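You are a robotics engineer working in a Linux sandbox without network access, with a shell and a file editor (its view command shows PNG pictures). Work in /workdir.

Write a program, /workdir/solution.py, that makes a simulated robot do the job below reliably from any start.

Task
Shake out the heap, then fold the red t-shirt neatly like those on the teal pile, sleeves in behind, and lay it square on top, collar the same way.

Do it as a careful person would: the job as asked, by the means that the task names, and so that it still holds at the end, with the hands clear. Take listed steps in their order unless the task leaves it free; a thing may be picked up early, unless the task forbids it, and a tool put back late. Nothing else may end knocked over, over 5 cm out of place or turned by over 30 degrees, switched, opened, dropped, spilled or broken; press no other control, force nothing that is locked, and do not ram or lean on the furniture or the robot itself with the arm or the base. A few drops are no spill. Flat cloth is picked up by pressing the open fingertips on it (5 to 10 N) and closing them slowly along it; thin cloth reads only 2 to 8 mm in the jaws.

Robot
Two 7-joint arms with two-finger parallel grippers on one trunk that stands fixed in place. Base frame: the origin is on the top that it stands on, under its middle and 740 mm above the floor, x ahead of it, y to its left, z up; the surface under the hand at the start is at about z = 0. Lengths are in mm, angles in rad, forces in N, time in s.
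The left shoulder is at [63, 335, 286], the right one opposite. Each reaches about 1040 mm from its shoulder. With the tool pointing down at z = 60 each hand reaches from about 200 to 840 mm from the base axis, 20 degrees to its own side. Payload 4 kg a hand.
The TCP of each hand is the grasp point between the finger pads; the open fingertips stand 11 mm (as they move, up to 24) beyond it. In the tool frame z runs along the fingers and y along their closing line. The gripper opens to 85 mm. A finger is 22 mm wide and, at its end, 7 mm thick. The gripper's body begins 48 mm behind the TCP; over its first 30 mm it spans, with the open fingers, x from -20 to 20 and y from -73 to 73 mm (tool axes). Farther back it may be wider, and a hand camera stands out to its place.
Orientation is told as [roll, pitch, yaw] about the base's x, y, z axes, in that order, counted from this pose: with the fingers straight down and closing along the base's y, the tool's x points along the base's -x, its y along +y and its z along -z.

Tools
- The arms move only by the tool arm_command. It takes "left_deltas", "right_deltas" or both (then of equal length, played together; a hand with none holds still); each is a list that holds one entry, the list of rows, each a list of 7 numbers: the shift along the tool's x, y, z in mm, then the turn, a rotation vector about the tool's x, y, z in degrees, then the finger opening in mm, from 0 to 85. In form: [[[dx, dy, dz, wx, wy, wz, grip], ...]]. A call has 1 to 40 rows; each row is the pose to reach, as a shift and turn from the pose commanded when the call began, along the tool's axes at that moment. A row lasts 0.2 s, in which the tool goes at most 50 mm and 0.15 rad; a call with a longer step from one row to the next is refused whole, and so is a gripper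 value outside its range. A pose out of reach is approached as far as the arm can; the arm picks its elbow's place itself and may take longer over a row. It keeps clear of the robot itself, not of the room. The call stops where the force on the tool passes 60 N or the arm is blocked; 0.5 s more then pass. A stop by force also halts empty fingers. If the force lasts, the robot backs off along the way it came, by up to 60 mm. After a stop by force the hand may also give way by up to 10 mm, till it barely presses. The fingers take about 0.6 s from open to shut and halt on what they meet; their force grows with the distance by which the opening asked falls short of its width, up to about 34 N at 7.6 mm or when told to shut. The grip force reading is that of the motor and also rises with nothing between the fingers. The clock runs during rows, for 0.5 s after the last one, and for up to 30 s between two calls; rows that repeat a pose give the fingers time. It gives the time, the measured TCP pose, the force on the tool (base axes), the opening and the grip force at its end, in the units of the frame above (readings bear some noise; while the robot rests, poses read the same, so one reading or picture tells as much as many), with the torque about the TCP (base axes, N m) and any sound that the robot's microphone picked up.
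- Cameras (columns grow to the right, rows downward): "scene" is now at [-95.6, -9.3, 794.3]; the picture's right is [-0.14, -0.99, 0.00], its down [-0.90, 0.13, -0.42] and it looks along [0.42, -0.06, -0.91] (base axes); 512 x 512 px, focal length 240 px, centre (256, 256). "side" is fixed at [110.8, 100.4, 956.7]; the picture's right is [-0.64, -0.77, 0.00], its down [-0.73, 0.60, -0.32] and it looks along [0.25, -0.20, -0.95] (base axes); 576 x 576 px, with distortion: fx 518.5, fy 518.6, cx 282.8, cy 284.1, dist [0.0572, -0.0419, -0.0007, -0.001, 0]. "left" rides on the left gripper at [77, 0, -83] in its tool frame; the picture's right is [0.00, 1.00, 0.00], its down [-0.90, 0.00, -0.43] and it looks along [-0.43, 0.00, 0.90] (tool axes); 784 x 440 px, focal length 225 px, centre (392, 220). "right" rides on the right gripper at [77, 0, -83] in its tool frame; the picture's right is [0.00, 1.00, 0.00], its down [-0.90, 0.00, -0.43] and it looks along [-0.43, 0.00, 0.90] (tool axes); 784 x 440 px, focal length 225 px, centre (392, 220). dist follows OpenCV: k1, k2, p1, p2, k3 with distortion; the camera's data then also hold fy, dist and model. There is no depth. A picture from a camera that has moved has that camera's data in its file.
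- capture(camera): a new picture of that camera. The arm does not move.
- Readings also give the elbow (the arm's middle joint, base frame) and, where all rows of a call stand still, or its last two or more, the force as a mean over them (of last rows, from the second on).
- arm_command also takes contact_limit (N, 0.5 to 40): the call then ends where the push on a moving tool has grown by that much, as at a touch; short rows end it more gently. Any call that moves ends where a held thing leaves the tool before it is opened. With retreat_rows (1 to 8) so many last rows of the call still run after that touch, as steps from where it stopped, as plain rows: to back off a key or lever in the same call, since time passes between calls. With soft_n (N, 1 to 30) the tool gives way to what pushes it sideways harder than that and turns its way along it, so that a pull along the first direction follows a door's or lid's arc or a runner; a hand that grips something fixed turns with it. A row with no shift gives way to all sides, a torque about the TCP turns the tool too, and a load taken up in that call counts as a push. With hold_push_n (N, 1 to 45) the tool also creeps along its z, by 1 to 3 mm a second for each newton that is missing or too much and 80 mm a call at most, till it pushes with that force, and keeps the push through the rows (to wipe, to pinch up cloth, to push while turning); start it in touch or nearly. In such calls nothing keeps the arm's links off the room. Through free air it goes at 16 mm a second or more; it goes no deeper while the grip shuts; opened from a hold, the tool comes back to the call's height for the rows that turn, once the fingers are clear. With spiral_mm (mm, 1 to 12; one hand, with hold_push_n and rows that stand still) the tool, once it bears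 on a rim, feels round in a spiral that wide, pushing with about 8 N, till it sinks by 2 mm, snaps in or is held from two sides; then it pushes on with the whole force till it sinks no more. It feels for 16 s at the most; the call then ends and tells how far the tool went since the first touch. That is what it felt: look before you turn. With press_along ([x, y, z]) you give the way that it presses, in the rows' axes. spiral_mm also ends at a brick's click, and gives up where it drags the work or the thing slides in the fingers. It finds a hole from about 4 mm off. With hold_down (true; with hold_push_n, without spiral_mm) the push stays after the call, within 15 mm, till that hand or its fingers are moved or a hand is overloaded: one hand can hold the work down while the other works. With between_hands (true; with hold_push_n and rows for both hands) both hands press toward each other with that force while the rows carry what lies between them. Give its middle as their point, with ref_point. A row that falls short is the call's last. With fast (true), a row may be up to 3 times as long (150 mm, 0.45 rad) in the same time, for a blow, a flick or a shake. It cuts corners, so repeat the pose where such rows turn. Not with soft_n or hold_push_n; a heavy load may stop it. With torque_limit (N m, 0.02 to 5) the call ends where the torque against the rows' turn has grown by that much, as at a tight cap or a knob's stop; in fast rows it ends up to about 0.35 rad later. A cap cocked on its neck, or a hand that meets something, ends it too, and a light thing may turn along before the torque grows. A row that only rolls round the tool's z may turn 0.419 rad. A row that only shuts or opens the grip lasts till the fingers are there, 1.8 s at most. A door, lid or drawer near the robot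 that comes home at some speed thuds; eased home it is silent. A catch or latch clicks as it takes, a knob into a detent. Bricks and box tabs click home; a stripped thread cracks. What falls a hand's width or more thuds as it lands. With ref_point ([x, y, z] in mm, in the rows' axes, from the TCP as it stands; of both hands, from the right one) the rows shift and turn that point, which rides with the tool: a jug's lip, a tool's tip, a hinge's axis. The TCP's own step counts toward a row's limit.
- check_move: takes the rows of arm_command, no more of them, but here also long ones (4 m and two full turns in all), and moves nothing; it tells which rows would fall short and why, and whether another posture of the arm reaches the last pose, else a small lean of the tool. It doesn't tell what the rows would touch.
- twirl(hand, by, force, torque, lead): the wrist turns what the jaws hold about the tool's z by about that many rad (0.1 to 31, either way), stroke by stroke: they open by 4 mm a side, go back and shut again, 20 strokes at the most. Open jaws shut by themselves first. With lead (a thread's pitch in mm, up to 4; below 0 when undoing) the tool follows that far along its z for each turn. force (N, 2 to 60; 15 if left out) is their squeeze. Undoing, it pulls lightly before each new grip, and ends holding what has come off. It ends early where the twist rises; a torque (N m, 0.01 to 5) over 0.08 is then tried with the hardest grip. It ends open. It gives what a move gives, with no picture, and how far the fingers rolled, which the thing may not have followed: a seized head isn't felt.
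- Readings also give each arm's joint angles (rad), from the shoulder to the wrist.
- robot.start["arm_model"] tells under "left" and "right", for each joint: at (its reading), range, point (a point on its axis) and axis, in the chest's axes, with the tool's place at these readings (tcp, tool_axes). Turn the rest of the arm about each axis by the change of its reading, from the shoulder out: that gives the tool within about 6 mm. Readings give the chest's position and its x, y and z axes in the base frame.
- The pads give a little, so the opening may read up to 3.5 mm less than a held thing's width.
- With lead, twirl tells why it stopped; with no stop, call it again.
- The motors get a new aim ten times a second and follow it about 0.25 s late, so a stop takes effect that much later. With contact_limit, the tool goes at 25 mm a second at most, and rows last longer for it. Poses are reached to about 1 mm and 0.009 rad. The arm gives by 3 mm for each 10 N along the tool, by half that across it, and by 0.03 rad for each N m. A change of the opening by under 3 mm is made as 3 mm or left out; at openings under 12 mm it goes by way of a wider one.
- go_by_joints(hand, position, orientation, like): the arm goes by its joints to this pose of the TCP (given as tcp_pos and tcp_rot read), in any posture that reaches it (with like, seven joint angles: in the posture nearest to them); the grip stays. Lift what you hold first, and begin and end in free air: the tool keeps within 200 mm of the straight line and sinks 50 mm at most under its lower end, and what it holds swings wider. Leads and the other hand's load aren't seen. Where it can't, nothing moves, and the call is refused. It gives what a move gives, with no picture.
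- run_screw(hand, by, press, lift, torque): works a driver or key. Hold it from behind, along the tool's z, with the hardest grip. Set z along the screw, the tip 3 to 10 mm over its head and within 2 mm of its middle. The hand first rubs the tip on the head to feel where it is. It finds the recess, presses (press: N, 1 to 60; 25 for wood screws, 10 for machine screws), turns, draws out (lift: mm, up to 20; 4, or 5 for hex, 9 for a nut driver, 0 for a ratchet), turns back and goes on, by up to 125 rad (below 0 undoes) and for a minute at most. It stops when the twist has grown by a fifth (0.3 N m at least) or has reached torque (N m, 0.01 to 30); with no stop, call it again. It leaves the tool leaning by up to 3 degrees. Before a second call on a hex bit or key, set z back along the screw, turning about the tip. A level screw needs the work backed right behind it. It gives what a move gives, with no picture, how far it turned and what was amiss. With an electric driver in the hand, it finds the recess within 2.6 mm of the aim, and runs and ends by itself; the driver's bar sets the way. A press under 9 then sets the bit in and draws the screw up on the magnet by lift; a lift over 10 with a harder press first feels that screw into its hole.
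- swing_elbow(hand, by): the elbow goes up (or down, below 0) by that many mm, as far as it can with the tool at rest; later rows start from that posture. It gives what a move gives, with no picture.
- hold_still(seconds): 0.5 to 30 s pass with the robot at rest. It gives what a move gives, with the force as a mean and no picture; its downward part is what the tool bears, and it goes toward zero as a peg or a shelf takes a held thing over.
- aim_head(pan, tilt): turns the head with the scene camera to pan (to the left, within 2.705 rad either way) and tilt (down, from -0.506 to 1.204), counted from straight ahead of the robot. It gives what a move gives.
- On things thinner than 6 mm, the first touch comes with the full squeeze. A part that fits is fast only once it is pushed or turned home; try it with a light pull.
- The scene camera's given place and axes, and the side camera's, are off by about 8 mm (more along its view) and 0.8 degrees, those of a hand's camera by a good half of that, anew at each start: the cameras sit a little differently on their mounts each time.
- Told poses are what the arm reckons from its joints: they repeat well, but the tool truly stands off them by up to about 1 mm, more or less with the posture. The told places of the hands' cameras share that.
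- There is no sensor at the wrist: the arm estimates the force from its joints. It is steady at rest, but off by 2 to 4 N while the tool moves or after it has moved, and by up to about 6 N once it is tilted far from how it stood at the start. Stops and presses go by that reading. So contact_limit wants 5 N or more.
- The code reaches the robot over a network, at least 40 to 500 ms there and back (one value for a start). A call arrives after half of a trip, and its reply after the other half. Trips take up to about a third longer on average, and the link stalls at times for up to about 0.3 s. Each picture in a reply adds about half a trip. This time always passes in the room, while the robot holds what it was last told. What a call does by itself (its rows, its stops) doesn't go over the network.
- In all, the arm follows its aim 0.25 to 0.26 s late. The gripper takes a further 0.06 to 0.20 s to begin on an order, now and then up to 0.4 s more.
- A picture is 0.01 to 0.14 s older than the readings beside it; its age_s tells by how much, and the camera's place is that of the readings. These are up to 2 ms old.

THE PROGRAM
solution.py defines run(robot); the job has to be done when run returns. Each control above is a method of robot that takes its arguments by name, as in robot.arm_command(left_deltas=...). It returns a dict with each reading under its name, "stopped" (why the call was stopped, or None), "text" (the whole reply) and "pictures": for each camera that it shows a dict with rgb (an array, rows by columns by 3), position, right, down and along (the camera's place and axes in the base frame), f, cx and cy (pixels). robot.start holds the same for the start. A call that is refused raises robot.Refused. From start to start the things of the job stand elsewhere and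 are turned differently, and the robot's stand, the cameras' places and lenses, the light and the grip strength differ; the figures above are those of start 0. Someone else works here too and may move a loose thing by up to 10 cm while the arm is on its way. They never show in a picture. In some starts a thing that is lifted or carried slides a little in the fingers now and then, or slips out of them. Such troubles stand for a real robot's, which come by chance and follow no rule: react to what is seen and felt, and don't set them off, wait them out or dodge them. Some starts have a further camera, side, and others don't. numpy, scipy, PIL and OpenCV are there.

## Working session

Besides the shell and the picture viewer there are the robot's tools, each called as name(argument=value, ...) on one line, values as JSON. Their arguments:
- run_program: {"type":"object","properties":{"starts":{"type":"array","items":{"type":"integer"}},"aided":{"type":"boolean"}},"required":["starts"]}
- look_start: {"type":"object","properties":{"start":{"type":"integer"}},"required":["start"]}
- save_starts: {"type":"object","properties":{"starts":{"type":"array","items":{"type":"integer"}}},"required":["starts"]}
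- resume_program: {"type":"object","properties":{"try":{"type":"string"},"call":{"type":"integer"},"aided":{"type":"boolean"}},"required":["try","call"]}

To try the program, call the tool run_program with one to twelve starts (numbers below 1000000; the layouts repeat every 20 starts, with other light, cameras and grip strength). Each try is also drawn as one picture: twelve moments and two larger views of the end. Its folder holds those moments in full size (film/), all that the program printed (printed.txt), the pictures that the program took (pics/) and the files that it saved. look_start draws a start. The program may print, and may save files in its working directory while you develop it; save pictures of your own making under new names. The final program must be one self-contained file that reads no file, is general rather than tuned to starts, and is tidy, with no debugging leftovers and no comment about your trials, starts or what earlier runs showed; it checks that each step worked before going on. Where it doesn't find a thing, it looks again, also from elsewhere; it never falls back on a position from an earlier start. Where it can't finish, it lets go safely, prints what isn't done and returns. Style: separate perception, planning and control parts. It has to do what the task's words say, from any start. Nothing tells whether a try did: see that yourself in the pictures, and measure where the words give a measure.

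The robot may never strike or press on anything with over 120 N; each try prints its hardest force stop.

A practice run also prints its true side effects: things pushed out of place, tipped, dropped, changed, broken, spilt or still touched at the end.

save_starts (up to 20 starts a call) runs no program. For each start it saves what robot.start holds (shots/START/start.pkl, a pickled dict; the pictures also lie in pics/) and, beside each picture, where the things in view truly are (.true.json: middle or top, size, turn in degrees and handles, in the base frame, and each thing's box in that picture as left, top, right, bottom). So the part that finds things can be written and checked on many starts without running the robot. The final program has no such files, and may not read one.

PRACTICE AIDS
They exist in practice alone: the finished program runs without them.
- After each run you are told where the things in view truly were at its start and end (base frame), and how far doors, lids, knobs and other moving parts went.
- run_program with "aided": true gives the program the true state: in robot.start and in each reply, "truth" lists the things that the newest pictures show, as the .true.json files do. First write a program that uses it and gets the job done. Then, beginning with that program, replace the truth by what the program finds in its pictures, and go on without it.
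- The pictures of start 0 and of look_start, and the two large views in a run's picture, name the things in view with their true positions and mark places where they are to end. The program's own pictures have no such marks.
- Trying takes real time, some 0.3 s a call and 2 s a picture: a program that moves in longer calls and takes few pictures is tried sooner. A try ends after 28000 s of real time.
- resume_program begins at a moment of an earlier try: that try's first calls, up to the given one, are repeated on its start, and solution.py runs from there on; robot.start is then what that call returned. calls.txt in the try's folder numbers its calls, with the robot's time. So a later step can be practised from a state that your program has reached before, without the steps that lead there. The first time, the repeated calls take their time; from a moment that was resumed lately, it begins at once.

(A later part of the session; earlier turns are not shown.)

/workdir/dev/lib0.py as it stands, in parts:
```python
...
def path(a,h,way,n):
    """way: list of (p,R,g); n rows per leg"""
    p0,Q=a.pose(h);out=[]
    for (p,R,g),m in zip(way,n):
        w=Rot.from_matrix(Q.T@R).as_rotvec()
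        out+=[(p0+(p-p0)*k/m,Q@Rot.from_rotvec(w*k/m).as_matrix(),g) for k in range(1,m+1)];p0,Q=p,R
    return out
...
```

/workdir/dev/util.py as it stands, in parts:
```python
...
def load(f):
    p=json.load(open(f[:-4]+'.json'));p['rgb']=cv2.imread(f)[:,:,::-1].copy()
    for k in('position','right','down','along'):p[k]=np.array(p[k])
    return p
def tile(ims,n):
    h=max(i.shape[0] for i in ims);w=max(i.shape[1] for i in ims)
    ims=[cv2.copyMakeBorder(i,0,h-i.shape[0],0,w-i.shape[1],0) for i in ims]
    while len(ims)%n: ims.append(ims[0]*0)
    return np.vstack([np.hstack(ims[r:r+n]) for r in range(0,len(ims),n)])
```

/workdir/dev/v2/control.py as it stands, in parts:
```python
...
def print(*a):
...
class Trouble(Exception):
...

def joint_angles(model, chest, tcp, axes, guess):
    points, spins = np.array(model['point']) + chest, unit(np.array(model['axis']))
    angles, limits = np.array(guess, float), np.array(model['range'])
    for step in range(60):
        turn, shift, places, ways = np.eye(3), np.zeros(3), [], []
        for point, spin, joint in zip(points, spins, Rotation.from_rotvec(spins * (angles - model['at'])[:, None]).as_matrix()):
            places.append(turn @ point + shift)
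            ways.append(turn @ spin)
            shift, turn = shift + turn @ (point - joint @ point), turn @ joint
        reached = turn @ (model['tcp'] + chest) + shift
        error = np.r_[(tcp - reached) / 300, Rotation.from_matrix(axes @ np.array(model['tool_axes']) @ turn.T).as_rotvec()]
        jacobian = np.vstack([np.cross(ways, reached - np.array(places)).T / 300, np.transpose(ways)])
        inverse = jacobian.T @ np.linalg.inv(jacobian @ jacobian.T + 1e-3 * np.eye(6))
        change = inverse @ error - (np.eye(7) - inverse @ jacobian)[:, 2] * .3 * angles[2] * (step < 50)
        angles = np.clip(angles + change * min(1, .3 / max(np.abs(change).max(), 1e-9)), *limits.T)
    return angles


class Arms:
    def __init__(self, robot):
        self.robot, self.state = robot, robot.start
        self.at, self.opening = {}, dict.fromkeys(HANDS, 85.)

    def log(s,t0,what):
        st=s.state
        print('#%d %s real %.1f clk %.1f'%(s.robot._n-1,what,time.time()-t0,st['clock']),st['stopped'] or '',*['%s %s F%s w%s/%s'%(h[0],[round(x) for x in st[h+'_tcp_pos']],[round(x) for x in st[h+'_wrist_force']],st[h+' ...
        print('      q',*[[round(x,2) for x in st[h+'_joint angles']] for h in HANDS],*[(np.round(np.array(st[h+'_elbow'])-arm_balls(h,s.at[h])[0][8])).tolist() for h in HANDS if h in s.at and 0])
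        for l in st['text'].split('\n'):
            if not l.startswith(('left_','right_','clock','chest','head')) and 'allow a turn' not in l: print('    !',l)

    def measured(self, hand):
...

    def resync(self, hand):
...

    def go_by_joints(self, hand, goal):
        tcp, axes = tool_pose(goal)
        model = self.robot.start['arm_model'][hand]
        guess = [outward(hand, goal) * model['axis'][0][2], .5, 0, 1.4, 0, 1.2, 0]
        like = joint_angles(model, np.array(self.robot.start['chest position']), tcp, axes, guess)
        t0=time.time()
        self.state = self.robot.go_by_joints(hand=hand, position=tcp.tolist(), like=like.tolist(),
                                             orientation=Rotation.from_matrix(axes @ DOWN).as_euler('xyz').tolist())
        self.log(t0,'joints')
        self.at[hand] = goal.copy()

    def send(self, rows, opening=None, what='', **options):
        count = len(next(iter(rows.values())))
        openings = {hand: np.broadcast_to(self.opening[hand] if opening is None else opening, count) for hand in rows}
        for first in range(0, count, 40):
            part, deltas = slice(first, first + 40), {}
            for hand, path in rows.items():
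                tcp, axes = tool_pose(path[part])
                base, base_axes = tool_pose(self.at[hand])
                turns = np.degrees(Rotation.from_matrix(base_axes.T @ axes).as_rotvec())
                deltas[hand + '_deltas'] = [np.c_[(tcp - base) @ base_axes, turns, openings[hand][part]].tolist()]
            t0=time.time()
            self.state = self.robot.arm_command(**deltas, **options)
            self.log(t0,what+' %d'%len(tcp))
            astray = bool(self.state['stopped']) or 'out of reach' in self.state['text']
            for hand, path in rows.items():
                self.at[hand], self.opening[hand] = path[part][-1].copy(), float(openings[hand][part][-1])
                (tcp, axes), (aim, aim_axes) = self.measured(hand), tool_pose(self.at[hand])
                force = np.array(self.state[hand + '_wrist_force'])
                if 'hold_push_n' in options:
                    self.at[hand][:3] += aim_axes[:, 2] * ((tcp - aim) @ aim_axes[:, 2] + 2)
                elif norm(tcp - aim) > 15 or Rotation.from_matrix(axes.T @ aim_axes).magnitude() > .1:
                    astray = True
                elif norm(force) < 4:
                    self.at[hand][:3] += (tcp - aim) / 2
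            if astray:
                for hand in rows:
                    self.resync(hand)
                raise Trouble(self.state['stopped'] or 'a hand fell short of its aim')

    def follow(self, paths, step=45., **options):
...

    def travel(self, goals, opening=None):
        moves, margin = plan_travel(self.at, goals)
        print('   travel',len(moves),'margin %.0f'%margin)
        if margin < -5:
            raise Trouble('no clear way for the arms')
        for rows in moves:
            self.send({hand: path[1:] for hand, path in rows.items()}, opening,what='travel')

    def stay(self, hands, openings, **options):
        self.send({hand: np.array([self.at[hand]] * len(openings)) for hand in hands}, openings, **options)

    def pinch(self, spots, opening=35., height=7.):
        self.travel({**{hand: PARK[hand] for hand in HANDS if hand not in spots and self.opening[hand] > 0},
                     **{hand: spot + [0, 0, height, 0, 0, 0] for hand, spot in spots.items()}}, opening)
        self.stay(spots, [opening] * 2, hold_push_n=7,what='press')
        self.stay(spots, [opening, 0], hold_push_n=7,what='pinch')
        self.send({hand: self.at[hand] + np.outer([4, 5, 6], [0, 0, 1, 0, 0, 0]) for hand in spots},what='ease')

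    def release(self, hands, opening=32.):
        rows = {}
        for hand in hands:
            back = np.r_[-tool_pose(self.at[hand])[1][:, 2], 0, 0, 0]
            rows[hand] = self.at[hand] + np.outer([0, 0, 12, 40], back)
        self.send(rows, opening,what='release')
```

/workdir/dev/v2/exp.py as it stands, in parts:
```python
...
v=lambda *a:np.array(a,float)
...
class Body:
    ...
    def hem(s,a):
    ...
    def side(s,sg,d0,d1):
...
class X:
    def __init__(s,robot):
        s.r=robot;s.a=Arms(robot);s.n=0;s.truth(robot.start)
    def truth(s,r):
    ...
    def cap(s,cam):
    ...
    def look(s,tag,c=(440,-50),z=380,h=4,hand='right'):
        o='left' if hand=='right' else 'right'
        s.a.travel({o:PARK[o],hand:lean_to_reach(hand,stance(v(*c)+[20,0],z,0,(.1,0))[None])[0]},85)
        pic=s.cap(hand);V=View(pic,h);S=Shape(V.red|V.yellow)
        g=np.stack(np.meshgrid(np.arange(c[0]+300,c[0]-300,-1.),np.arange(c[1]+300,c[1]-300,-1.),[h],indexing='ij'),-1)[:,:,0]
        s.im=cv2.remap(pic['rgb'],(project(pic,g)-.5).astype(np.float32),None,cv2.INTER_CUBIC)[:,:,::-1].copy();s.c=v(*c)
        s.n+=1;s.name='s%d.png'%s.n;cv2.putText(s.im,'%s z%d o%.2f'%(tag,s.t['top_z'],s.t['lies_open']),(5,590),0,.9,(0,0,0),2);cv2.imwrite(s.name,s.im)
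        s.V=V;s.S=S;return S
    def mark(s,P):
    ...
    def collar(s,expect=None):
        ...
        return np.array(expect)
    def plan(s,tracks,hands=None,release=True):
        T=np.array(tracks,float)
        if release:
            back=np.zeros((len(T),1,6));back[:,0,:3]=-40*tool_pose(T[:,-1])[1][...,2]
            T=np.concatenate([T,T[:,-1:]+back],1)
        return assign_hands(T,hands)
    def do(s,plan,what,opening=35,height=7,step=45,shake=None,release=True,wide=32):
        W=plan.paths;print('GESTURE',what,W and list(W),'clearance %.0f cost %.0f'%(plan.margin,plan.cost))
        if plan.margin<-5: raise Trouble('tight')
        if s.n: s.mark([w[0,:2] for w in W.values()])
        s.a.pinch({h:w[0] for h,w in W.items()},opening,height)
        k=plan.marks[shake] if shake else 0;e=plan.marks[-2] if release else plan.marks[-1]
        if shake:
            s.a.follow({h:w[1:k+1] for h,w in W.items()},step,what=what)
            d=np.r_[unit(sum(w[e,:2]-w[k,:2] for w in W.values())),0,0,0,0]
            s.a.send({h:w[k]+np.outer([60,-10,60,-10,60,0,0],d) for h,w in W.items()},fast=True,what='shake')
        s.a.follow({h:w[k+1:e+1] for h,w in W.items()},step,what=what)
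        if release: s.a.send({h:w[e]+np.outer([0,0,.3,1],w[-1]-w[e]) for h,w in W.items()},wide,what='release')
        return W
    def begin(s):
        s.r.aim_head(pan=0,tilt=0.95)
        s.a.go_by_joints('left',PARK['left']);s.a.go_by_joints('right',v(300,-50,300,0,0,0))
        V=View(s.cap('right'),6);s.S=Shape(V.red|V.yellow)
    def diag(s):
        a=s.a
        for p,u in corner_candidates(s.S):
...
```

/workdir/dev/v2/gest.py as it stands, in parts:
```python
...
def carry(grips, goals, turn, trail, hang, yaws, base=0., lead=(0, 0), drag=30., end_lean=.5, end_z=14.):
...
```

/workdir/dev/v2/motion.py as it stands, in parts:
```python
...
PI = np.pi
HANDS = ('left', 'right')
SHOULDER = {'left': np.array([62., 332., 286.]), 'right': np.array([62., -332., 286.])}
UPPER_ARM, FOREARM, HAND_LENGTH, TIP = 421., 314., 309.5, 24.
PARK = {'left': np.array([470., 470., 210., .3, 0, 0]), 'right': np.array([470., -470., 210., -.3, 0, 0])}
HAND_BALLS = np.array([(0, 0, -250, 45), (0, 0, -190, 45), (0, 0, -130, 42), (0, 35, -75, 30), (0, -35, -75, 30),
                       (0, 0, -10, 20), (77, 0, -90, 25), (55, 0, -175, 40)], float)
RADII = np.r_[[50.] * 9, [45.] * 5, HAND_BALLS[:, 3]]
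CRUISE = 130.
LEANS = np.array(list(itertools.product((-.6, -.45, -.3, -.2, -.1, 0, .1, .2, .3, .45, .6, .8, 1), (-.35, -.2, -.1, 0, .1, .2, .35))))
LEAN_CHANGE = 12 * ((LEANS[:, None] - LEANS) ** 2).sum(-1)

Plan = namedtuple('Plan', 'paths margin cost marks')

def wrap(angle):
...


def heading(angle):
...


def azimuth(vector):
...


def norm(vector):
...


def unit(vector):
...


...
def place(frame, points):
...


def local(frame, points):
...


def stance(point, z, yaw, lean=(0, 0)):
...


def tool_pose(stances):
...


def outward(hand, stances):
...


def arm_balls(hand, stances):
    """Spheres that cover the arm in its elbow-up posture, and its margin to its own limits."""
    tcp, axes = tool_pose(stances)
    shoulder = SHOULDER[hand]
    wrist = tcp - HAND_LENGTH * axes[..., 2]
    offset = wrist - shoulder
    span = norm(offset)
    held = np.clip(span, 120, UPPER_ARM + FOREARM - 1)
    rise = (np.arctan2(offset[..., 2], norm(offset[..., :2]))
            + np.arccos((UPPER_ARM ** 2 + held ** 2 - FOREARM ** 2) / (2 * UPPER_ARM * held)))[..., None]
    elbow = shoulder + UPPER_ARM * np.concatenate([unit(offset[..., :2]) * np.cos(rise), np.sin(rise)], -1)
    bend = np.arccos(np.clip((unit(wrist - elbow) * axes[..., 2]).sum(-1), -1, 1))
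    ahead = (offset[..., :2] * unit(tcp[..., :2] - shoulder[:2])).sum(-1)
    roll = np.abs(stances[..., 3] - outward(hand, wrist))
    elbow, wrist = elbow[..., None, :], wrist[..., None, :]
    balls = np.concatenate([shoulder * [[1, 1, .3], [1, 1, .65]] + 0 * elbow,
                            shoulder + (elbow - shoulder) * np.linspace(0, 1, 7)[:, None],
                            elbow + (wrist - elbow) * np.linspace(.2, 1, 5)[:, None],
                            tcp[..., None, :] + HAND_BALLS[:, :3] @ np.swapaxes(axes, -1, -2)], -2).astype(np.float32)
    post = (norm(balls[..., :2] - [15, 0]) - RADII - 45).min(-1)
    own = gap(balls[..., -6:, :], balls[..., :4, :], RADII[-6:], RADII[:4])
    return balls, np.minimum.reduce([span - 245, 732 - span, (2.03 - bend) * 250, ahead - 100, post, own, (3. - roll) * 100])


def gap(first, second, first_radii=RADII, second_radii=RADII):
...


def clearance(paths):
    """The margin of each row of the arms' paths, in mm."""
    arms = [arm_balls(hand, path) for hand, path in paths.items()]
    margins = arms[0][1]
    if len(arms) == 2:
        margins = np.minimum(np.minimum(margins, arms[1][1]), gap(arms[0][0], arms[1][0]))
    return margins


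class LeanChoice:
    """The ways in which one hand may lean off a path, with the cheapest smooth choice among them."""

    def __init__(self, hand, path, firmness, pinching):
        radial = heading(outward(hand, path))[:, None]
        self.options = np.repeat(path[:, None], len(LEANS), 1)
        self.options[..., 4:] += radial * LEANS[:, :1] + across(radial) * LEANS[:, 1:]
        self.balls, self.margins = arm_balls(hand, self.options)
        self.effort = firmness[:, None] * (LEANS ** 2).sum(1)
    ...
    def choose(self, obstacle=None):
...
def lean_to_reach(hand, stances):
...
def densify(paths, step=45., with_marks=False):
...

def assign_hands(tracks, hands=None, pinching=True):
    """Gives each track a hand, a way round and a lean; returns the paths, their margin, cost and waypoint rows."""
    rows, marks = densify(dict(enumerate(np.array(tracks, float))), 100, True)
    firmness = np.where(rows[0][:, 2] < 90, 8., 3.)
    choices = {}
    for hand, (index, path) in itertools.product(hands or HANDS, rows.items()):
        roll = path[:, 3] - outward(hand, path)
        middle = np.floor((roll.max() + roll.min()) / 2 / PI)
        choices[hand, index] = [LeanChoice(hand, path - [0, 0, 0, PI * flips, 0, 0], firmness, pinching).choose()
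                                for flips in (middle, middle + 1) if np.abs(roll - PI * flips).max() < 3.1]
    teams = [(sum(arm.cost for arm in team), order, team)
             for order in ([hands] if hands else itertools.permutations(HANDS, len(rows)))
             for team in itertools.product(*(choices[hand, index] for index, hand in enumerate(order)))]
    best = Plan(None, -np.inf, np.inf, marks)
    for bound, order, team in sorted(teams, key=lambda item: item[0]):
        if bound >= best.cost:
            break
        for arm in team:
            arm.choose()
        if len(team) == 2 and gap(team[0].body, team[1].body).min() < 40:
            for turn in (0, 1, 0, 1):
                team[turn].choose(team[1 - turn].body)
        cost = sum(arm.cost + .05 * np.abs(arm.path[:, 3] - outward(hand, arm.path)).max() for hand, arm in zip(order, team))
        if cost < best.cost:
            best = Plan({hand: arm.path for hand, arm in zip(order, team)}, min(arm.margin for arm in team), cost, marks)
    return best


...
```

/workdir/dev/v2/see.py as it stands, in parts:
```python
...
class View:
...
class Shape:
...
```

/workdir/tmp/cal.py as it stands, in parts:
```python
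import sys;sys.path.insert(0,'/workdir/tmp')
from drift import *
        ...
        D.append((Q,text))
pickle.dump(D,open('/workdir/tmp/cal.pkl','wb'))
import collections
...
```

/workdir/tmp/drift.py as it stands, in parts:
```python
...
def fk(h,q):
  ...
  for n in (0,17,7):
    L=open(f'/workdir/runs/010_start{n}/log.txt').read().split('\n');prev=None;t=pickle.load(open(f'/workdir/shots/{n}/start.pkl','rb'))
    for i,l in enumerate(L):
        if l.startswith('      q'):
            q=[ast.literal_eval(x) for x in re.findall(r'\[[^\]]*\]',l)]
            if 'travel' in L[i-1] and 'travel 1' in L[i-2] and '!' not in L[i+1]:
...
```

```bash
cd /workdir; cat > tmp/cal2.py <<'E'
import sys;sys.path.insert(0,'/workdir/tmp')
from drift import *
import collections
D=pickle.load(open('/workdir/tmp/cal.pkl','rb'))
print(collections.Counter(re.sub(r'[-\d.]+','N',m) for _,t in D for m in re.findall(r'\(row \d+: ([^;]*);',t)).most_common(12))
def balls(h,q,tcp,R,pl):
    sh,el,wr=pl[1],pl[3],pl[5]
    return np.vstack([sh*[1,1,.3],sh*[1,1,.65],sh+(el-sh)*np.linspace(0,1,7)[:,None],el+(wr-el)*np.linspace(.2,1,5)[:,None],tcp+HAND_BALLS[:,:3]@R.T])
def G(a,b): return norm(a[:,None]-b)-RADII[:,None]-RADII
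ok=[];bad=[]
for Q,t in D:
    g=[G(balls('left',*l),balls('right',*r)) for l,r in zip(Q['left'],Q['right'])]
    if 'every row' in t: k=np.argmin([x.min() for x in g]);ok.append((round(g[k].min()),np.unravel_index(g[k].argmin(),g[k].shape)))
    elif 'other arm' in t and t.count('would fall')==1:
        k=int(re.search(r'row (\d+)',t).group(1))-1;k=max(k-1,0);bad.append((round(g[k].min()),round(g[min(k+1,29)].min()),np.unravel_index(g[k+1].argmin(),g[k].shape)))
f=lambda x:tuple(int(i) for i in x)
print('ok',[(a,f(b)) for a,b in sorted(ok)[:30]]);print('bad',[(a,c,f(b)) for a,c,b in sorted(bad)[::-1][:30]])
for n in (0,3,5,6,7,10,12,18):
    L=open(f'/workdir/runs/010_start{n}/log.txt').read().split('\n');i=[i for i,l in enumerate(L) if '!' in l][0]
    q=[ast.literal_eval(x) for x in re.findall(r'\[[^\]]*\]',L[i-1])];b=[balls(h,a,*fk(h,a)[:3]) for h,a in zip(HANDS,q)];g=G(*b);print(n,round(g.min()),f(np.unravel_index(g.argmin(),g.shape)))
E
python3 tmp/cal2.py | cut -c1-2500
```

```text
[('joint N at its end (N is at the shoulder)', 201), ("the arm would meet the robot's body", 29), ('the arm would meet the other arm', 27), ('joint N, N at its end (N is at the shoulder)', 4), ('the arm is stretched', 2)]
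ok [(-70, (21, 21)), (-51, (21, 21)), (-45, (21, 21)), (-44, (21, 21)), (-41, (15, 21)), (-41, (21, 15)), (-38, (17, 18)), (-37, (18, 18)), (-33, (18, 20)), (-32, (20, 17)), (-32, (20, 18)), (-30, (21, 15)), (-29, (15, 21)), (-29, (17, 18)), (-29, (20, 20)), (-26, (20, 20)), (-22, (18, 18)), (-21, (21, 21)), (-18, (21, 15)), (-17, (13, 6)), (-17, (20, 18)), (-16, (20, 18)), (-14, (17, 20)), (-14, (20, 16)), (-13, (16, 20)), (-13, (17, 17)), (-12, (17, 20)), (-12, (20, 20)), (-10, (10, 13)), (-9, (21, 21))]
bad [(19, -5, (21, 3)), (17, 1, (21, 3)), (13, 0, (21, 12)), (11, -9, (3, 21)), (6, -11, (20, 5)), (-13, -27, (17, 18)), (-16, -11, (21, 15)), (-16, -32, (20, 6)), (-17, -42, (6, 18)), (-21, -33, (15, 21)), (-44, -55, (21, 15))]
0 8 (14, 10)
3 9 (14, 10)
5 -28 (11, 21)
6 28 (13, 9)
7 8 (14, 10)
10 42 (20, 18)
12 31 (15, 9)
18 13 (13, 11)
```

```bash
cd /workdir; mkdir -p dev/v3; cp dev/v2/{see,gest,grid}.py dev/v3/; python3 - <<'E'
s=open('dev/v2/motion.py').read()
s=s[:s.index('def assign_hands')]
s=s.replace("Plan = namedtuple('Plan', 'paths margin cost marks')","Plan = namedtuple('Plan', 'paths postures margin cost marks')")
s=s.replace("CRUISE = 130.\n","HOVER = 120.\nSWIVELS = np.array([-1.3, -.9, -.6, -.3, 0, .3, .6, 1])\n")
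a=s.index('def arm_balls');b=s.index('def gap')
s=s[:a]+'''def cover(hand, elbow, wrist, tcp, axes):
    """Spheres that cover an arm, and their distance from the robot's post and from the arm's own base."""
    shoulder, elbow, wrist = SHOULDER[hand], elbow[..., None, :], wrist[..., None, :]
    balls = np.concatenate([shoulder * [[1, 1, .3], [1, 1, .65]] + 0 * elbow,
                            shoulder + (elbow - shoulder) * np.linspace(0, 1, 7)[:, None],
                            elbow + (wrist - elbow) * np.linspace(.2, 1, 5)[:, None],
                            tcp[..., None, :] + HAND_BALLS[:, :3] @ np.swapaxes(axes, -1, -2)], -2).astype(np.float32)
    post = (norm(balls[..., :2] - [15, 0]) - RADII - 45).min(-1)
    return balls, np.minimum(post, gap(balls[..., -6:, :], balls[..., :4, :], RADII[-6:], RADII[:4]))


def arm_balls(hand, stances):
    """The spheres of an arm with its elbow straight up, and its margin to its limits in mm."""
    tcp, axes = tool_pose(stances)
    shoulder = SHOULDER[hand]
    wrist = tcp - HAND_LENGTH * axes[..., 2]
    offset = wrist - shoulder
    span = norm(offset)
    held = np.clip(span, 120, UPPER_ARM + FOREARM - 1)
    rise = (np.arctan2(offset[..., 2], norm(offset[..., :2]))
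            + np.arccos((UPPER_ARM ** 2 + held ** 2 - FOREARM ** 2) / (2 * UPPER_ARM * held)))[..., None]
    elbow = shoulder + UPPER_ARM * np.concatenate([unit(offset[..., :2]) * np.cos(rise), np.sin(rise)], -1)
    bend = np.arccos(np.clip((unit(wrist - elbow) * axes[..., 2]).sum(-1), -1, 1))
    ahead = (offset[..., :2] * unit(tcp[..., :2] - shoulder[:2])).sum(-1)
    roll = np.abs(stances[..., 3] - outward(hand, wrist))
    balls, room = cover(hand, elbow, wrist, tcp, axes)
    return balls, np.minimum.reduce([span - 245, 732 - span, (2.03 - bend) * 250, ahead - 100, room, (3. - roll) * 100])


'''+s[b:]
a=s.index('def clearance');b=s.index('class LeanChoice')
s=s[:a]+'''class Chain:
    """One arm's seven joints; its methods take stacks of postures."""

    def __init__(self, hand, start):
        model, chest = start['arm_model'][hand], np.array(start['chest position'])
        self.hand, self.zero, self.limits = hand, np.array(model['at']), np.array(model['range']).T
        self.points, self.spins = np.array(model['point']) + chest, unit(np.array(model['axis']))
        self.tcp, self.axes = model['tcp'] + chest, np.transpose(model['tool_axes'])

    def forward(self, angles):
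        shape = angles.shape[:-1]
        joints = Rotation.from_rotvec((self.spins * (angles - self.zero)[..., None]).reshape(-1, 3)).as_matrix()
        turn, shift, places, ways = np.broadcast_to(np.eye(3), shape + (3, 3)), 0, [], []
        for point, spin, joint in zip(self.points, self.spins, np.moveaxis(joints.reshape(shape + (7, 3, 3)), -3, 0)):
            places.append(turn @ point + shift)
            ways.append(turn @ spin)
            turn = turn @ joint
            shift = places[-1] - turn @ point
        return turn @ self.tcp + shift, turn @ self.axes, np.stack(places, -2), np.stack(ways, -2)

    def step(self, angles, tcp, axes, free=1.):
        """The least joint motion toward a tool pose, which is how the arm itself follows its rows."""
        reached, turned, places, ways = self.forward(angles)
        error = np.c_[(tcp - reached) / 500, Rotation.from_matrix(axes @ np.swapaxes(turned, 1, 2)).as_rotvec()]
        columns = np.concatenate([np.cross(ways, reached[:, None] - places) / 500, ways], 2) * np.reshape(free, (-1, 1))
        change = (columns @ np.linalg.solve(np.swapaxes(columns, 1, 2) @ columns + 1e-5 * np.eye(6), error[..., None]))[..., 0]
        return angles + change * np.minimum(1, .35 / (np.abs(change).max(1, keepdims=True) + 1e-9))

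    def postures(self, goal, swivels=SWIVELS):
        """Elbow-up postures that reach a stance, one for each angle of the third joint."""
        tcp, axes = tool_pose(goal)
        angles = np.tile([outward(self.hand, goal) * self.spins[0, 2], .6, 0, 1.4, 0, 1.1, 0], (len(swivels), 1))
        home = self.forward(angles[0])[1]
        roll = goal[3] - outward(self.hand, goal) - wrap(azimuth(home[:, 0]) - outward(self.hand, goal))
        angles[:, 6] = roll * self.spins[6] @ self.axes[:, 2] * -1
        for share in np.clip(np.arange(-5, 13) / 8, 0, 1):
            angles[:, 2] = share * np.asarray(swivels)
            angles = self.step(angles, tcp, axes, np.arange(7) != 2)
        return angles

    def track(self, angles, path):
        trace = []
        for tcp, axes in zip(*tool_pose(path)):
            angles = self.step(self.step(angles, tcp, axes), tcp, axes)
            trace.append(angles)
        return np.stack(trace, 1)

    def body(self, angles):
        tcp, axes, places, _ = self.forward(angles)
        balls, room = cover(self.hand, places[..., 3, :], places[..., 5, :], tcp, axes)
        slack = np.minimum(angles - self.limits[0], self.limits[1] - angles).min(-1)
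        return balls, np.minimum(room, 250 * slack), tcp


'''+s[b:]
s+='''def choose_postures(chains, paths):
    """The first postures that leave the arms most room along their paths, and that room in mm."""
    paths = densify({hand: paths.get(hand, PARK[hand] + 0 * next(iter(paths.values()))) for hand in HANDS}, 60)
    firsts, bodies, margins = [], [], []
    for hand, path in paths.items():
        trace = chains[hand].track(chains[hand].postures(path[0], SWIVELS if np.ptp(path, axis=0).any() else [0.]), path)
        balls, room, tcp = chains[hand].body(trace)
        firsts.append(trace[:, 0])
        bodies.append(balls)
        margins.append(np.where(norm(tcp - tool_pose(path)[0]) < 3, room, -50).min(1))
    between = gap(bodies[0][:, None], bodies[1]).min(-1)
    room = np.minimum(np.minimum(margins[0][:, None], margins[1]), between)
    score = np.minimum(room, 45) + .2 * np.minimum(between, 70) - 2 * (firsts[0][:, 2:3] ** 2 + firsts[1][:, 2] ** 2)
    pair = np.unravel_index(score.argmax(), score.shape)
    return {hand: first[pick] for hand, first, pick in zip(HANDS, firsts, pair)}, room[pair]


def assign_hands(chains, tracks, hands=None):
    """Gives each track a hand, a way round, a lean and an elbow; the paths begin and end at hovering height."""
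    rows, marks = densify(dict(enumerate(np.array(tracks, float))), 100, True)
    firmness = np.where(rows[0][:, 2] < 90, 8., 3.)
    choices = {}
    for hand, (index, path) in itertools.product(hands or HANDS, rows.items()):
        roll = path[:, 3] - outward(hand, path)
        middle = np.floor((roll.max() + roll.min()) / 2 / PI)
        choices[hand, index] = [LeanChoice(hand, path - [0, 0, 0, PI * flips, 0, 0], firmness, True).choose()
                                for flips in (middle, middle + 1) if np.abs(roll - PI * flips).max() < 3.1]
    teams = [(sum(arm.cost for arm in team), order, team)
             for order in ([hands] if hands else itertools.permutations(HANDS, len(rows)))
             for team in itertools.product(*(choices[hand, index] for index, hand in enumerate(order)))]
    best = Plan(None, None, -np.inf, np.inf, marks)
    for bound, order, team in sorted(teams, key=lambda item: item[0]):
        if bound >= best.cost:
            break
        for arm in team:
            arm.choose()
        if len(team) == 2 and gap(team[0].body, team[1].body).min() < 40:
            for turn in (0, 1, 0, 1):
                team[turn].choose(team[1 - turn].body)
        cost = sum(arm.cost + .05 * np.abs(arm.path[:, 3] - outward(hand, arm.path)).max() for hand, arm in zip(order, team))
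        if cost < min(best.cost, 400):
            paths = {hand: np.vstack([hover(arm.path[0]), arm.path, hover(arm.path[-1])]) for hand, arm in zip(order, team)}
            postures, margin = choose_postures(chains, paths)
            cost += (max(30 - margin, 0) / 4) ** 2
            if cost < best.cost:
                best = Plan(paths, postures, margin, cost, marks + 1)
    return best


def hover(spot):
    return np.r_[spot[:2], max(spot[2] + 30, HOVER), spot[3:]]


def plan_travel(chains, now, goals):
    """The order in which the arms go from their postures to the goals, by way of their parking places if need be."""
    left, right = (('left', 'goal'),), (('right', 'goal'),)
    park_left, park_right = (('left', 'park'),), (('right', 'park'),)
    places = {hand: {'goal': goals[hand], 'park': (PARK[hand], chains[hand].postures(PARK[hand], [0.])[0])} for hand in HANDS}
    options = []
    for stages in (left + right, right + left, park_right + left + right, park_left + right + left,
                   park_left + park_right + left + right, park_right + park_left + right + left):
        at, moves, margin = dict(now), [], 30.
        for hand, name in stages:
            goal, angles = places[hand][name]
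            if np.abs(angles - at[hand]).max() > .05:
                other = HANDS[hand == 'left']
                gaps = gap(chains[hand].body(np.linspace(at[hand], angles, 16))[0], chains[other].body(at[other])[0])
                if gaps.min() < min(gaps[0], gaps[-1]) - 3:
                    margin = min(margin, gaps.min())
                moves.append((hand, goal, angles))
                at[hand] = angles
        options.append((margin - 3 * len(moves), moves))
    return [moves for _, moves in sorted(options, key=lambda option: -option[0])]
'''
open('dev/v3/motion.py','w').write(s)
c=open('dev/v2/control.py').read()
c=c[:c.index('def joint_angles')]+c[c.index('class Arms'):]
c=c.replace("""        self.at, self.opening = {}, dict.fromkeys(HANDS, 85.)
""","""        self.at, self.opening = {}, {hand: min(85., self.state[hand + '_grip_width']) for hand in HANDS}
        self.chains = {hand: Chain(hand, MODEL(robot)) for hand in HANDS}
        for hand in HANDS:
            self.resync(hand)
""").replace("DOWN =","""def MODEL(robot):
    import pickle
    return robot.start if 'arm_model' in robot.start else pickle.load(open('/workdir/shots/0/start.pkl','rb'))
DOWN =""")
a=c.index('    def go_by_joints');b=c.index('    def send')
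c=c[:a]+'''    def go_by_joints(self, hand, goal, angles):
        tcp, axes = tool_pose(goal)
        t0=time.time()
        self.state = self.robot.go_by_joints(hand=hand, position=tcp.tolist(), like=angles.tolist(),
                                             orientation=Rotation.from_matrix(axes @ DOWN).as_euler('xyz').tolist())
        self.log(t0,'joints '+hand+str(np.round(angles,2)))
        self.at[hand] = goal.copy()
        if self.state['stopped'] or norm(self.measured(hand)[0] - tcp) > 15:
            self.resync(hand)
            raise Trouble(self.state['stopped'] or 'a hand fell short of its aim')

'''+c[b:]
a=c.index('    def travel');b=c.index('    def stay')
c=c[:a]+'''    def travel(self, goals, postures=None):
        """Takes the named hands to their stances through free air and parks the other one."""
        goals = {**PARK, **goals}
        postures = postures or {hand: self.chains[hand].postures(goals[hand], [0.])[0] for hand in HANDS}
        for attempt in range(4):
            now = {hand: np.array(self.state[hand + '_joint angles']) for hand in HANDS}
            moves = plan_travel(self.chains, now, {hand: (goals[hand], postures[hand]) for hand in HANDS})[attempt]
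            try:
                for move in moves:
                    self.go_by_joints(*move)
                return
            except self.robot.Refused as e:
                print('REFUSED',e)
        raise Trouble('no clear way for the arms')

'''+c[b:]
a=c.index('    def pinch');b=c.index('        self.stay(spots, [opening] * 2')
c=c[:a]+'''    def pinch(self, spots, opening=35., height=7.):
        self.follow({hand: [spot + [0, 0, height, 0, 0, 0]] for hand, spot in spots.items()}, 30, opening=opening, what='down')
'''+c[b:]
c=c[:c.index('    def release')]
c=c.replace(",*[(np.round(np.array(st[h+'_elbow'])-arm_balls(h,s.at[h])[0][8])).tolist() for h in HANDS if h in s.at and 0]","")
open('dev/v3/control.py','w').write(c)
E
cat > tmp/t1.py <<'E'
import sys,pickle,time;sys.path.insert(0,'/workdir/dev/v3')
from gest import *
s=pickle.load(open('/workdir/shots/3/start.pkl','rb'));ch={h:Chain(h,s) for h in HANDS}
np.set_printoptions(precision=2,suppress=True,linewidth=150)
for h in HANDS:
  for g in (PARK[h],stance((400,0),100,2.,(.3,0)),stance((400,0),100,-2.,(.3,0))):
    q=ch[h].postures(g,[-.9,0,1]);print(h,q.round(2).tolist(),norm(ch[h].forward(q)[0]-tool_pose(g)[0]))
f=np.array([505.6,166,-1.89])
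for pile,yaw in(((351,417),64),((342,458),103),((344,374),118)):
    pa=np.radians(yaw+90);pu=heading(pa);g=np.r_[pile+pu*114,pa+PI]
    for cl in(0,PI/2):
        t=time.time();T=carry(place(f,[(o,228) for o in (66,-66)]),place(g,[(o,214) for o in (66,-66)]),wrap(g[2]-f[2]),pu,215,[f[2]+PI/2+cl]*2,base=42,drag=10,end_z=22)
        p=assign_hands(ch,T);print(list(p.paths),p.postures,p.margin,p.cost,time.time()-t)
E
python3 tmp/t1.py
```

```text
left [[-0.92, 0.52, -0.9, 1.63, 0.43, 1.2, -0.37], [-0.33, 0.36, 0.0, 1.65, -0.0, 1.13, 0.03], [0.34, 0.49, 1.0, 1.68, -0.43, 1.22, 0.46]] [0. 0. 0.]
left [[0.34, 0.7, -0.9, 1.9, 1.07, 0.94, -3.83], [0.94, 0.5, 0.0, 1.92, 0.45, 0.59, -3.29], [1.6, 0.68, 1.0, 1.95, -0.6, 0.64, -2.32]] [0. 0. 0.]
left [[0.34, 0.7, -0.9, 1.9, 1.07, 0.94, 0.17], [0.94, 0.5, 0.0, 1.92, 0.45, 0.59, 0.71], [1.6, 0.68, 1.0, 1.95, -0.6, 0.64, 1.68]] [0. 0. 0.]
right [[-0.92, 0.52, -0.9, 1.63, 0.43, 1.2, -0.37], [-0.33, 0.36, 0.0, 1.65, -0.0, 1.12, 0.03], [0.34, 0.49, 1.0, 1.68, -0.43, 1.22, 0.46]] [0. 0. 0.]
right [[0.34, 0.7, -0.9, 1.9, 1.07, 0.94, 0.17], [0.94, 0.5, 0.0, 1.92, 0.45, 0.58, 0.71], [1.6, 0.68, 1.0, 1.95, -0.6, 0.64, 1.68]] [0. 0. 0.]
right [[0.34, 0.7, -0.9, 1.9, 1.07, 0.94, -3.83], [0.94, 0.5, 0.0, 1.92, 0.45, 0.58, -3.29], [1.6, 0.68, 1.0, 1.95, -0.6, 0.64, -2.32]] [0. 0. 0.]
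['left', 'right'] {'left': array([ 0.59,  1.02, -0.3 ,  0.79,  0.15,  1.56, -0.48]), 'right': array([ 0.85,  0.43,  0.  ,  1.91,  0.16,  0.72, -1.28])} 37.013824462890625 10.447379861010024 0.2079176902770996
['left', 'right'] {'left': array([ 0.54,  0.78,  0.  ,  1.29, -0.42,  1.08,  1.55]), 'right': array([ 0.67,  0.38, -0.  ,  2.02, -0.22,  0.56, -2.38])} 28.582237243652344 15.819614934515533 0.5330414772033691
['left', 'right'] {'left': array([ 0.59,  1.02, -0.3 ,  0.79,  0.15,  1.56, -0.48]), 'right': array([ 0.85,  0.43,  0.  ,  1.91,  0.16,  0.72, -1.28])} 37.247291564941406 22.381178743929265 0.18934297561645508
['left', 'right'] {'left': array([ 0.54,  0.78,  0.  ,  1.29, -0.42,  1.08,  1.55]), 'right': array([ 0.67,  0.38,  0.  ,  2.02, -0.22,  0.56,  0.76])} 28.582237243652344 26.66913786737714 0.25455570220947266
['left', 'right'] {'left': array([ 0.59,  1.02, -0.3 ,  0.79,  0.15,  1.56, -0.48]), 'right': array([ 0.85,  0.43,  0.  ,  1.91,  0.16,  0.72, -1.28])} 35.60076904296875 21.887426987368485 0.20834136009216309
['left', 'right'] {'left': array([ 0.54,  0.78,  0.  ,  1.29, -0.42,  1.08,  1.55]), 'right': array([ 0.67,  0.38, -0.  ,  2.02, -0.22,  0.56, -2.38])} 28.582237243652344 26.978007441326742 0.2503926753997803
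```

```bash
cd /workdir; python3 - <<'E'
s=open('dev/v2/exp.py').read()
a=s.index('    def plan(');b=s.index('    def begin')
s=s[:a]+'''    def plan(s,tracks,hands=None,release=True):
        T=np.array(tracks,float)
        if release:
            back=np.zeros((len(T),1,6));back[:,0,:3]=-40*tool_pose(T[:,-1])[1][...,2]
            T=np.concatenate([T,T[:,-1:]+back],1)
        return assign_hands(s.a.chains,T,hands)
    def do(s,plan,what,opening=35,height=7,step=45,shake=None,release=True,wide=32,peek=None):
        W=plan.paths;print('GESTURE',what,W and list(W),'clearance %.0f cost %.0f'%(plan.margin,plan.cost))
        if plan.margin<-5: raise Trouble('tight')
        if s.n: s.mark([w[0,:2] for w in W.values()])
        s.a.travel({h:w[0] for h,w in W.items()},plan.postures)
        s.a.pinch({h:w[1] for h,w in W.items()},opening,height)
        k=plan.marks[shake or peek or 0];e=plan.marks[-2] if release else plan.marks[-1]
        if shake or peek:
            s.a.follow({h:w[2:k+1] for h,w in W.items()},step,what=what)
        if peek: s.cap('scene')
        if shake:
            d=np.r_[unit(sum(w[e,:2]-w[k,:2] for w in W.values())),0,0,0,0]
            s.a.send({h:w[k]+np.outer([60,-10,60,-10,60,0,0],d) for h,w in W.items()},fast=True,what='shake')
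        s.a.follow({h:w[k+1:e+1] for h,w in W.items()},step,what=what)
        if release:
            s.a.send({h:w[e]+np.outer([0,0,.3,1],w[-2]-w[e]) for h,w in W.items()},wide,what='release')
            s.a.follow({h:w[-1:] for h,w in W.items()},what='rise')
        return W
'''+s[b:]
s=s.replace("s.a.travel({o:PARK[o],hand:lean_to_reach(hand,stance(v(*c)+[20,0],z,0,(.1,0))[None])[0]},85)","s.a.travel({hand:lean_to_reach(hand,stance(v(*c)+[20,0],z,0,(.1,0))[None])[0]});s.a.stay([hand],[85]*2,what='open')")
s=s.replace("s.a.go_by_joints('left',PARK['left']);s.a.go_by_joints('right',v(300,-50,300,0,0,0))","s.a.travel({'right':v(300,-50,300,0,0,0)})")
s=s.replace("s.a=Arms(robot);s.n=0;s.truth(robot.start)","s.a=Arms(robot);s.n=0;s.t=None;s.truth(robot.start)")
s=s.replace("        pic=s.cap(hand);V=View(pic,h);S=Shape(V.red|V.yellow)","        return s.see(s.cap(hand),tag,c,h)\n    def see(s,pic,tag,c=(440,-50),h=4):\n        V=View(pic,h);S=Shape(V.red|V.yellow)")
s+='''
def pop():
    import fcntl
    with open('/workdir/tmp/queue.txt','r+') as f:
        fcntl.flock(f,fcntl.LOCK_EX);L=f.read().strip().split('\\n');f.seek(0);f.truncate();f.write('\\n'.join(L[1:]))
    print('VARIANT',L[0]);return eval('dict(%s)'%L[0])
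'''
open('dev/v3/exp.py','w').write(s)
c=open('dev/v3/control.py').read()
c=c.replace("open('/workdir/shots/0/start.pkl','rb')","open('/workdir/shots/%d/start.pkl'%(int(__import__('re').search(r'start(\\d+)',__import__('os').getcwd())[1])%20),'rb')")
open('dev/v3/control.py','w').write(c)
E
cat > solution.py <<'E'
import sys; sys.path.insert(0,'/workdir/dev/v3')
from exp import *
from exp import print
def run(robot):
    try: main(robot)
    except Exception: print(traceback.format_exc())
def main(robot):
    x=X(robot);o=pop();print(robot.start.keys())
    x.see(robot.start['pictures']['right'],'in')
    pc=v(*o['pile'][:2]);pa=np.radians(o['pile'][2]+90);pu=heading(pa);g=np.r_[pc+pu*114,pa+PI]
    offs=[o.get('a',66),-o.get('a',66)];cl=o.get('cl',0)
    if o['k']=='M':
        b=Body(x.S,x.collar());f=b.frame;th=f[2]
        m=(b.side(1,200,260)+b.side(-1,200,260))/2
        T=carry(place(f,[(m+a,228) for a in offs]),place(g,[(a,214) for a in offs]),wrap(g[2]-th),pu,215,[th+PI/2+cl]*2,base=42,drag=10,end_z=22,lead=-heading(th)*o.get('lead',0))
    else:
        cd=o['cd'];q=local((0,0,cd+PI),x.S.points);a0=np.median(q[:,0]);h=np.r_[place((0,0,cd+PI),(a0,q[:,1].min())),cd+PI];pb=Body(x.S,h)
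        T=carry(place(h,[(a,pb.hem(a)-20) for a in offs]),place(g,[(a,208) for a in offs]),wrap(g[2]-h[2]),pu,205,[h[2]+PI/2+cl]*2,base=42,drag=10,lead=heading(cd)*o.get('lead',1),end_z=24)
    x.do(x.plan(T),o['k'],opening=o.get('op',40),height=12,wide=42,peek=4)
    x.look(o['k'],pc,z=280,h=55,hand='left')
E
cat > tmp/queue.txt <<'E'
k='M',pile=(351,417,64),a=68,lead=0
k='M',pile=(351,417,64),a=68,lead=1.6
E
grep -n "capture" runs/010_start17/calls.txt | tail -3;  grep -n "capture" runs/010_start5/calls.txt | tail -3
```

```text
36:36 111.1 s capture
44:44 134.7 s capture
52:52 159.8 s capture
37:37 113.4 s capture
45:45 132.7 s capture
53:53 159.5 s capture
```

resume_program(try="010_start17", call=44, aided=true)

```text
start 17: the program ran to its end; ended at 174 s after 16 calls; force stops 0; side effects: none; picture: runs/011_start17/film.png
truly, at the start (base frame, mm): small red t-shirt middle [196.0, -40.0, 33.0], its own corners (two of the hem, then the upper outer ends) [[121.0, -44.0, 2.0], [182.0, -39.0, 2.0], [236.0, -142.0, 1.0], [141.0, 30.0, 1.0]], the middle of its top edge [279.0, -53.0, 9.0], 19% lying open
truly, at the end (base frame, mm): small red t-shirt middle [358.0, 419.0, 53.0], its own corners (two of the hem, then the upper outer ends) [[247.0, 366.0, 45.0], [335.0, 541.0, 8.0], [289.0, 463.0, 55.0], [295.0, 435.0, 48.0]], the middle of its top edge [260.0, 475.0, 43.0], 34% lying open; folded teal t-shirt middle [351.0, 417.0, 31.0], turned 64.0 degrees; folded teal t-shirt middle [353.0, 409.0, 10.0], turned 61.0 degrees
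```

resume_program(try="010_start17", call=44, aided=true)

```text
start 17: the program ran to its end; ended at 170 s after 15 calls; force stops 0; side effects: none; picture: runs/012_start17/film.png
truly, at the start (base frame, mm): small red t-shirt middle [196.0, -40.0, 33.0], its own corners (two of the hem, then the upper outer ends) [[121.0, -44.0, 2.0], [182.0, -39.0, 2.0], [236.0, -142.0, 1.0], [141.0, 30.0, 1.0]], the middle of its top edge [279.0, -53.0, 9.0], 19% lying open
truly, at the end (base frame, mm): small red t-shirt middle [357.0, 421.0, 52.0], its own corners (two of the hem, then the upper outer ends) [[239.0, 370.0, 46.0], [338.0, 533.0, 29.0], [278.0, 465.0, 43.0], [311.0, 447.0, 47.0]], the middle of its top edge [258.0, 479.0, 43.0], 33% lying open; folded teal t-shirt middle [351.0, 417.0, 31.0], turned 64.0 degrees; folded teal t-shirt middle [353.0, 409.0, 10.0], turned 61.0 degrees
```

```bash
cd /workdir; ls -t runs | head -3; for d in $(ls -td runs/* | head -2); do grep -v '^      q' $d/log.txt | cut -c1-200; done
```

```text
012_start17
011_start17
010_start3
VARIANT k='M',pile=(351,417,64),a=68,lead=1.6
dict_keys(['stopped', 'text', 'clock', 'left_tcp_pos', 'left_tcp_rot', 'left_wrist_force', 'left_torque', 'left_grip_width', 'left_grasp_force', 'left_joint angles', 'left_elbow', 'right_tcp_pos', 'ri
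collar [(np.float64(3.1209908508119235), array([505.61867091, 166.056991  ,  -1.89135411]), np.float64(112.0))] None
GESTURE M ['left', 'right'] clearance 35 cost 10
#1 joints right[ 0.88  0.41  0.    1.94  0.17  0.71 -1.32] real 3.8 clk 139.4  l [471, 470, 235] F[2, 1, -1] w85.2/0.1 r [353, -25, 144] F[0, -1, 1] w85.2/0.1
#2 joints left[ 0.59  0.98 -0.3   0.86  0.14  1.52 -0.49] real 3.2 clk 143.5  l [490, -68, 143] F[2, 0, 1] w85.2/0.1 r [353, -25, 144] F[0, -1, 1] w85.2/0.1
#3 down 4 real 4.5 clk 145.0  l [490, -68, 36] F[2, 2, 1] w39.6/0.0 r [353, -24, 36] F[-1, -3, 1] w39.6/0.2
#4 press 2 real 5.3 clk 146.0  l [490, -68, 33] F[2, 2, 1] w39.6/0.1 r [353, -24, 32] F[-1, -2, 2] w39.6/0.1
#5 pinch 2 real 17.4 clk 148.3  l [489, -68, 28] F[4, 2, 8] w3.2/28.6 r [354, -24, 29] F[1, -1, 7] w4.4/28.9
#6 ease 3 real 8.8 clk 149.5  l [488, -68, 30] F[2, 2, 1] w3.2/29.0 r [354, -24, 32] F[1, 0, 0] w4.4/28.9
#7 M 19 real 53.8 clk 154.0  l [268, 536, 300] F[2, 2, 1] w3.2/28.9 r [211, 400, 298] F[2, -1, -3] w4.0/29.0
#8 scene {'own_corners': [[204.0, 407.0, 85.0], [312.0, 535.0, 74.0], [250.0, 471.0, 90.0], [261.0, 472.0, 122.0]], 'neck': [232.0, 486.0, 64.0], 'lies_open': 0.11, 'top_z': 292.0, 'corners': [[265.0,
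#9 M 11 real 71.1 clk 157.6  l [482, 432, 84] F[0, 2, 0] w2.9/28.7 r [419, 303, 85] F[1, 1, 0] w3.6/28.9
#10 release 4 real 15.2 clk 160.1  l [500, 424, 119] F[1, 2, 2] w42.0/0.0 r [436, 293, 120] F[0, -1, 0] w41.6/0.1
#11 rise 1 real 0.7 clk 160.8  l [500, 424, 150] F[1, 2, 0] w42.0/0.1 r [434, 293, 148] F[0, 1, -1] w41.6/0.1
#12 joints left[-0.31 -0.02  0.    1.9  -0.03  1.17  0.32] real 3.3 clk 165.3  l [368, 418, 303] F[3, 1, -1] w42.0/0.2 r [435, 293, 149] F[0, 1, 0] w41.6/0.1
#13 joints right[-0.33  0.36  0.    1.65 -0.    1.12  0.03] real 3.0 clk 168.6  l [369, 417, 303] F[3, 1, -1] w42.0/0.1 r [470, -470, 234] F[1, 0, 0] w41.6/0.1
#14 open 2 real 0.9 clk 170.0  l [369, 417, 303] F[3, 1, -1] w85.2/0.0 r [470, -469, 234] F[1, 0, 0] w41.6/0.1
#15 left {'own_corners': [[239.0, 370.0, 46.0], [338.0, 533.0, 29.0], [278.0, 465.0, 43.0], [311.0, 447.0, 47.0]], 'neck': [258.0, 479.0, 43.0], 'lies_open': 0.33, 'top_z': 76.0, 'corners': [[331.0, 5
VARIANT k='M',pile=(351,417,64),a=68,lead=0
dict_keys(['stopped', 'text', 'clock', 'left_tcp_pos', 'left_tcp_rot', 'left_wrist_force', 'left_torque', 'left_grip_width', 'left_grasp_force', 'left_joint angles', 'left_elbow', 'right_tcp_pos', 'ri
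collar [(np.float64(3.0864638403468523), array([505.00982992, 165.97267494,  -1.88975003]), np.float64(112.0))] None
GESTURE M ['left', 'right'] clearance 38 cost 10
REFUSED it found no way there; nothing moved
#2 joints right[ 0.88  0.41 -0.    1.94  0.17  0.71 -1.32] real 4.5 clk 139.4  l [471, 470, 235] F[2, 1, -1] w85.2/0.0 r [353, -25, 144] F[0, -1, 1] w85.2/0.0
#3 joints left[ 0.7   0.96  0.    0.87 -0.09  1.52 -0.37] real 4.8 clk 143.8  l [490, -69, 143] F[2, 2, 0] w85.2/0.0 r [353, -25, 144] F[0, -1, 1] w85.2/0.1
#4 down 4 real 3.8 clk 145.1  l [491, -69, 36] F[3, 2, -1] w39.6/0.1 r [352, -25, 36] F[-1, -2, 0] w39.6/0.1
#5 press 2 real 6.5 clk 146.1  l [488, -68, 30] F[2, 0, 0] w39.6/0.0 r [353, -25, 30] F[0, -1, 0] w39.6/0.1
#6 pinch 2 real 45.4 clk 151.8  l [489, -68, 28] F[3, 3, 7] w4.4/9.5 r [355, -24, 29] F[2, -3, 7] w4.8/28.9
#7 ease 3 real 13.8 clk 153.0  l [488, -68, 30] F[2, 2, 1] w4.0/8.6 r [354, -25, 31] F[0, -1, 0] w4.4/28.6
#8 M 22 real 63.2 clk 158.7  l [269, 536, 300] F[2, 1, 0] w4.0/8.3 r [211, 400, 297] F[0, -1, -3] w4.0/29.0
#9 scene {'own_corners': [[209.0, 408.0, 86.0], [299.0, 555.0, 78.0], [259.0, 477.0, 91.0], [247.0, 460.0, 112.0]], 'neck': [226.0, 486.0, 66.0], 'lies_open': 0.12, 'top_z': 294.0, 'corners': [[249.0,
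#10 M 11 real 68.4 clk 162.3  l [481, 433, 85] F[3, 2, 1] w3.6/8.9 r [418, 304, 84] F[0, -1, 0] w3.6/29.2
#11 release 4 real 8.8 clk 164.8  l [500, 423, 119] F[1, 2, 0] w41.6/0.0 r [436, 293, 120] F[-1, 1, 0] w41.6/0.1
#12 rise 1 real 0.7 clk 165.5  l [500, 424, 150] F[0, 2, 1] w41.6/0.1 r [434, 293, 149] F[2, 1, 0] w41.6/0.1
#13 joints left[-0.31 -0.02  0.    1.9  -0.03  1.17  0.32] real 2.9 clk 169.6  l [368, 418, 303] F[2, 0, -1] w41.6/0.1 r [435, 293, 149] F[2, 0, 0] w41.6/0.1
#14 joints right[-0.33  0.36  0.    1.65 -0.    1.12  0.03] real 3.2 clk 172.9  l [368, 418, 303] F[2, 0, -1] w41.6/0.1 r [469, -470, 234] F[1, 0, -1] w41.6/0.1
#15 open 2 real 0.9 clk 174.2  l [368, 418, 303] F[1, 0, 0] w85.2/0.0 r [470, -470, 234] F[1, -1, 0] w41.6/0.0
#16 left {'own_corners': [[247.0, 366.0, 45.0], [335.0, 541.0, 8.0], [289.0, 463.0, 55.0], [295.0, 435.0, 48.0]], 'neck': [260.0, 475.0, 43.0], 'lies_open': 0.34, 'top_z': 80.0, 'corners': [[330.0, 57
```

```bash
cd /workdir; cat > dev/v3/last.py <<'E'
import sys,glob,cv2,numpy as np
rows=[]
for r in sys.argv[1:]:
    d=glob.glob(f'/workdir/runs/{r}_start*')[0]
    sc=sorted(glob.glob(d+'/pics/*_scene.png'));ss=sorted(glob.glob(d+'/s[0-9].png'))
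    ims=[cv2.resize(cv2.imread(sc[-1])[100:350,60:310],(600,600),interpolation=cv2.INTER_CUBIC)] if sc else []
    rows.append(np.vstack(ims+[cv2.imread(ss[-1])]))
cv2.imwrite('/workdir/tmp/o.jpg',cv2.resize(np.hstack(rows),None,fx=.7,fy=.7,interpolation=cv2.INTER_AREA))
E
python3 dev/v3/last.py 011 012; ls -l --time-style=full-iso runs/011_start17/log.txt runs/012_start17/log.txt
```

```text
-rw-r--r-- 1 agent agent 4107 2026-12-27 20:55:53.426564791 +0000 runs/011_start17/log.txt
-rw-r--r-- 1 agent agent 4064 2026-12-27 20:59:57.146553846 +0000 runs/012_start17/log.txt
```

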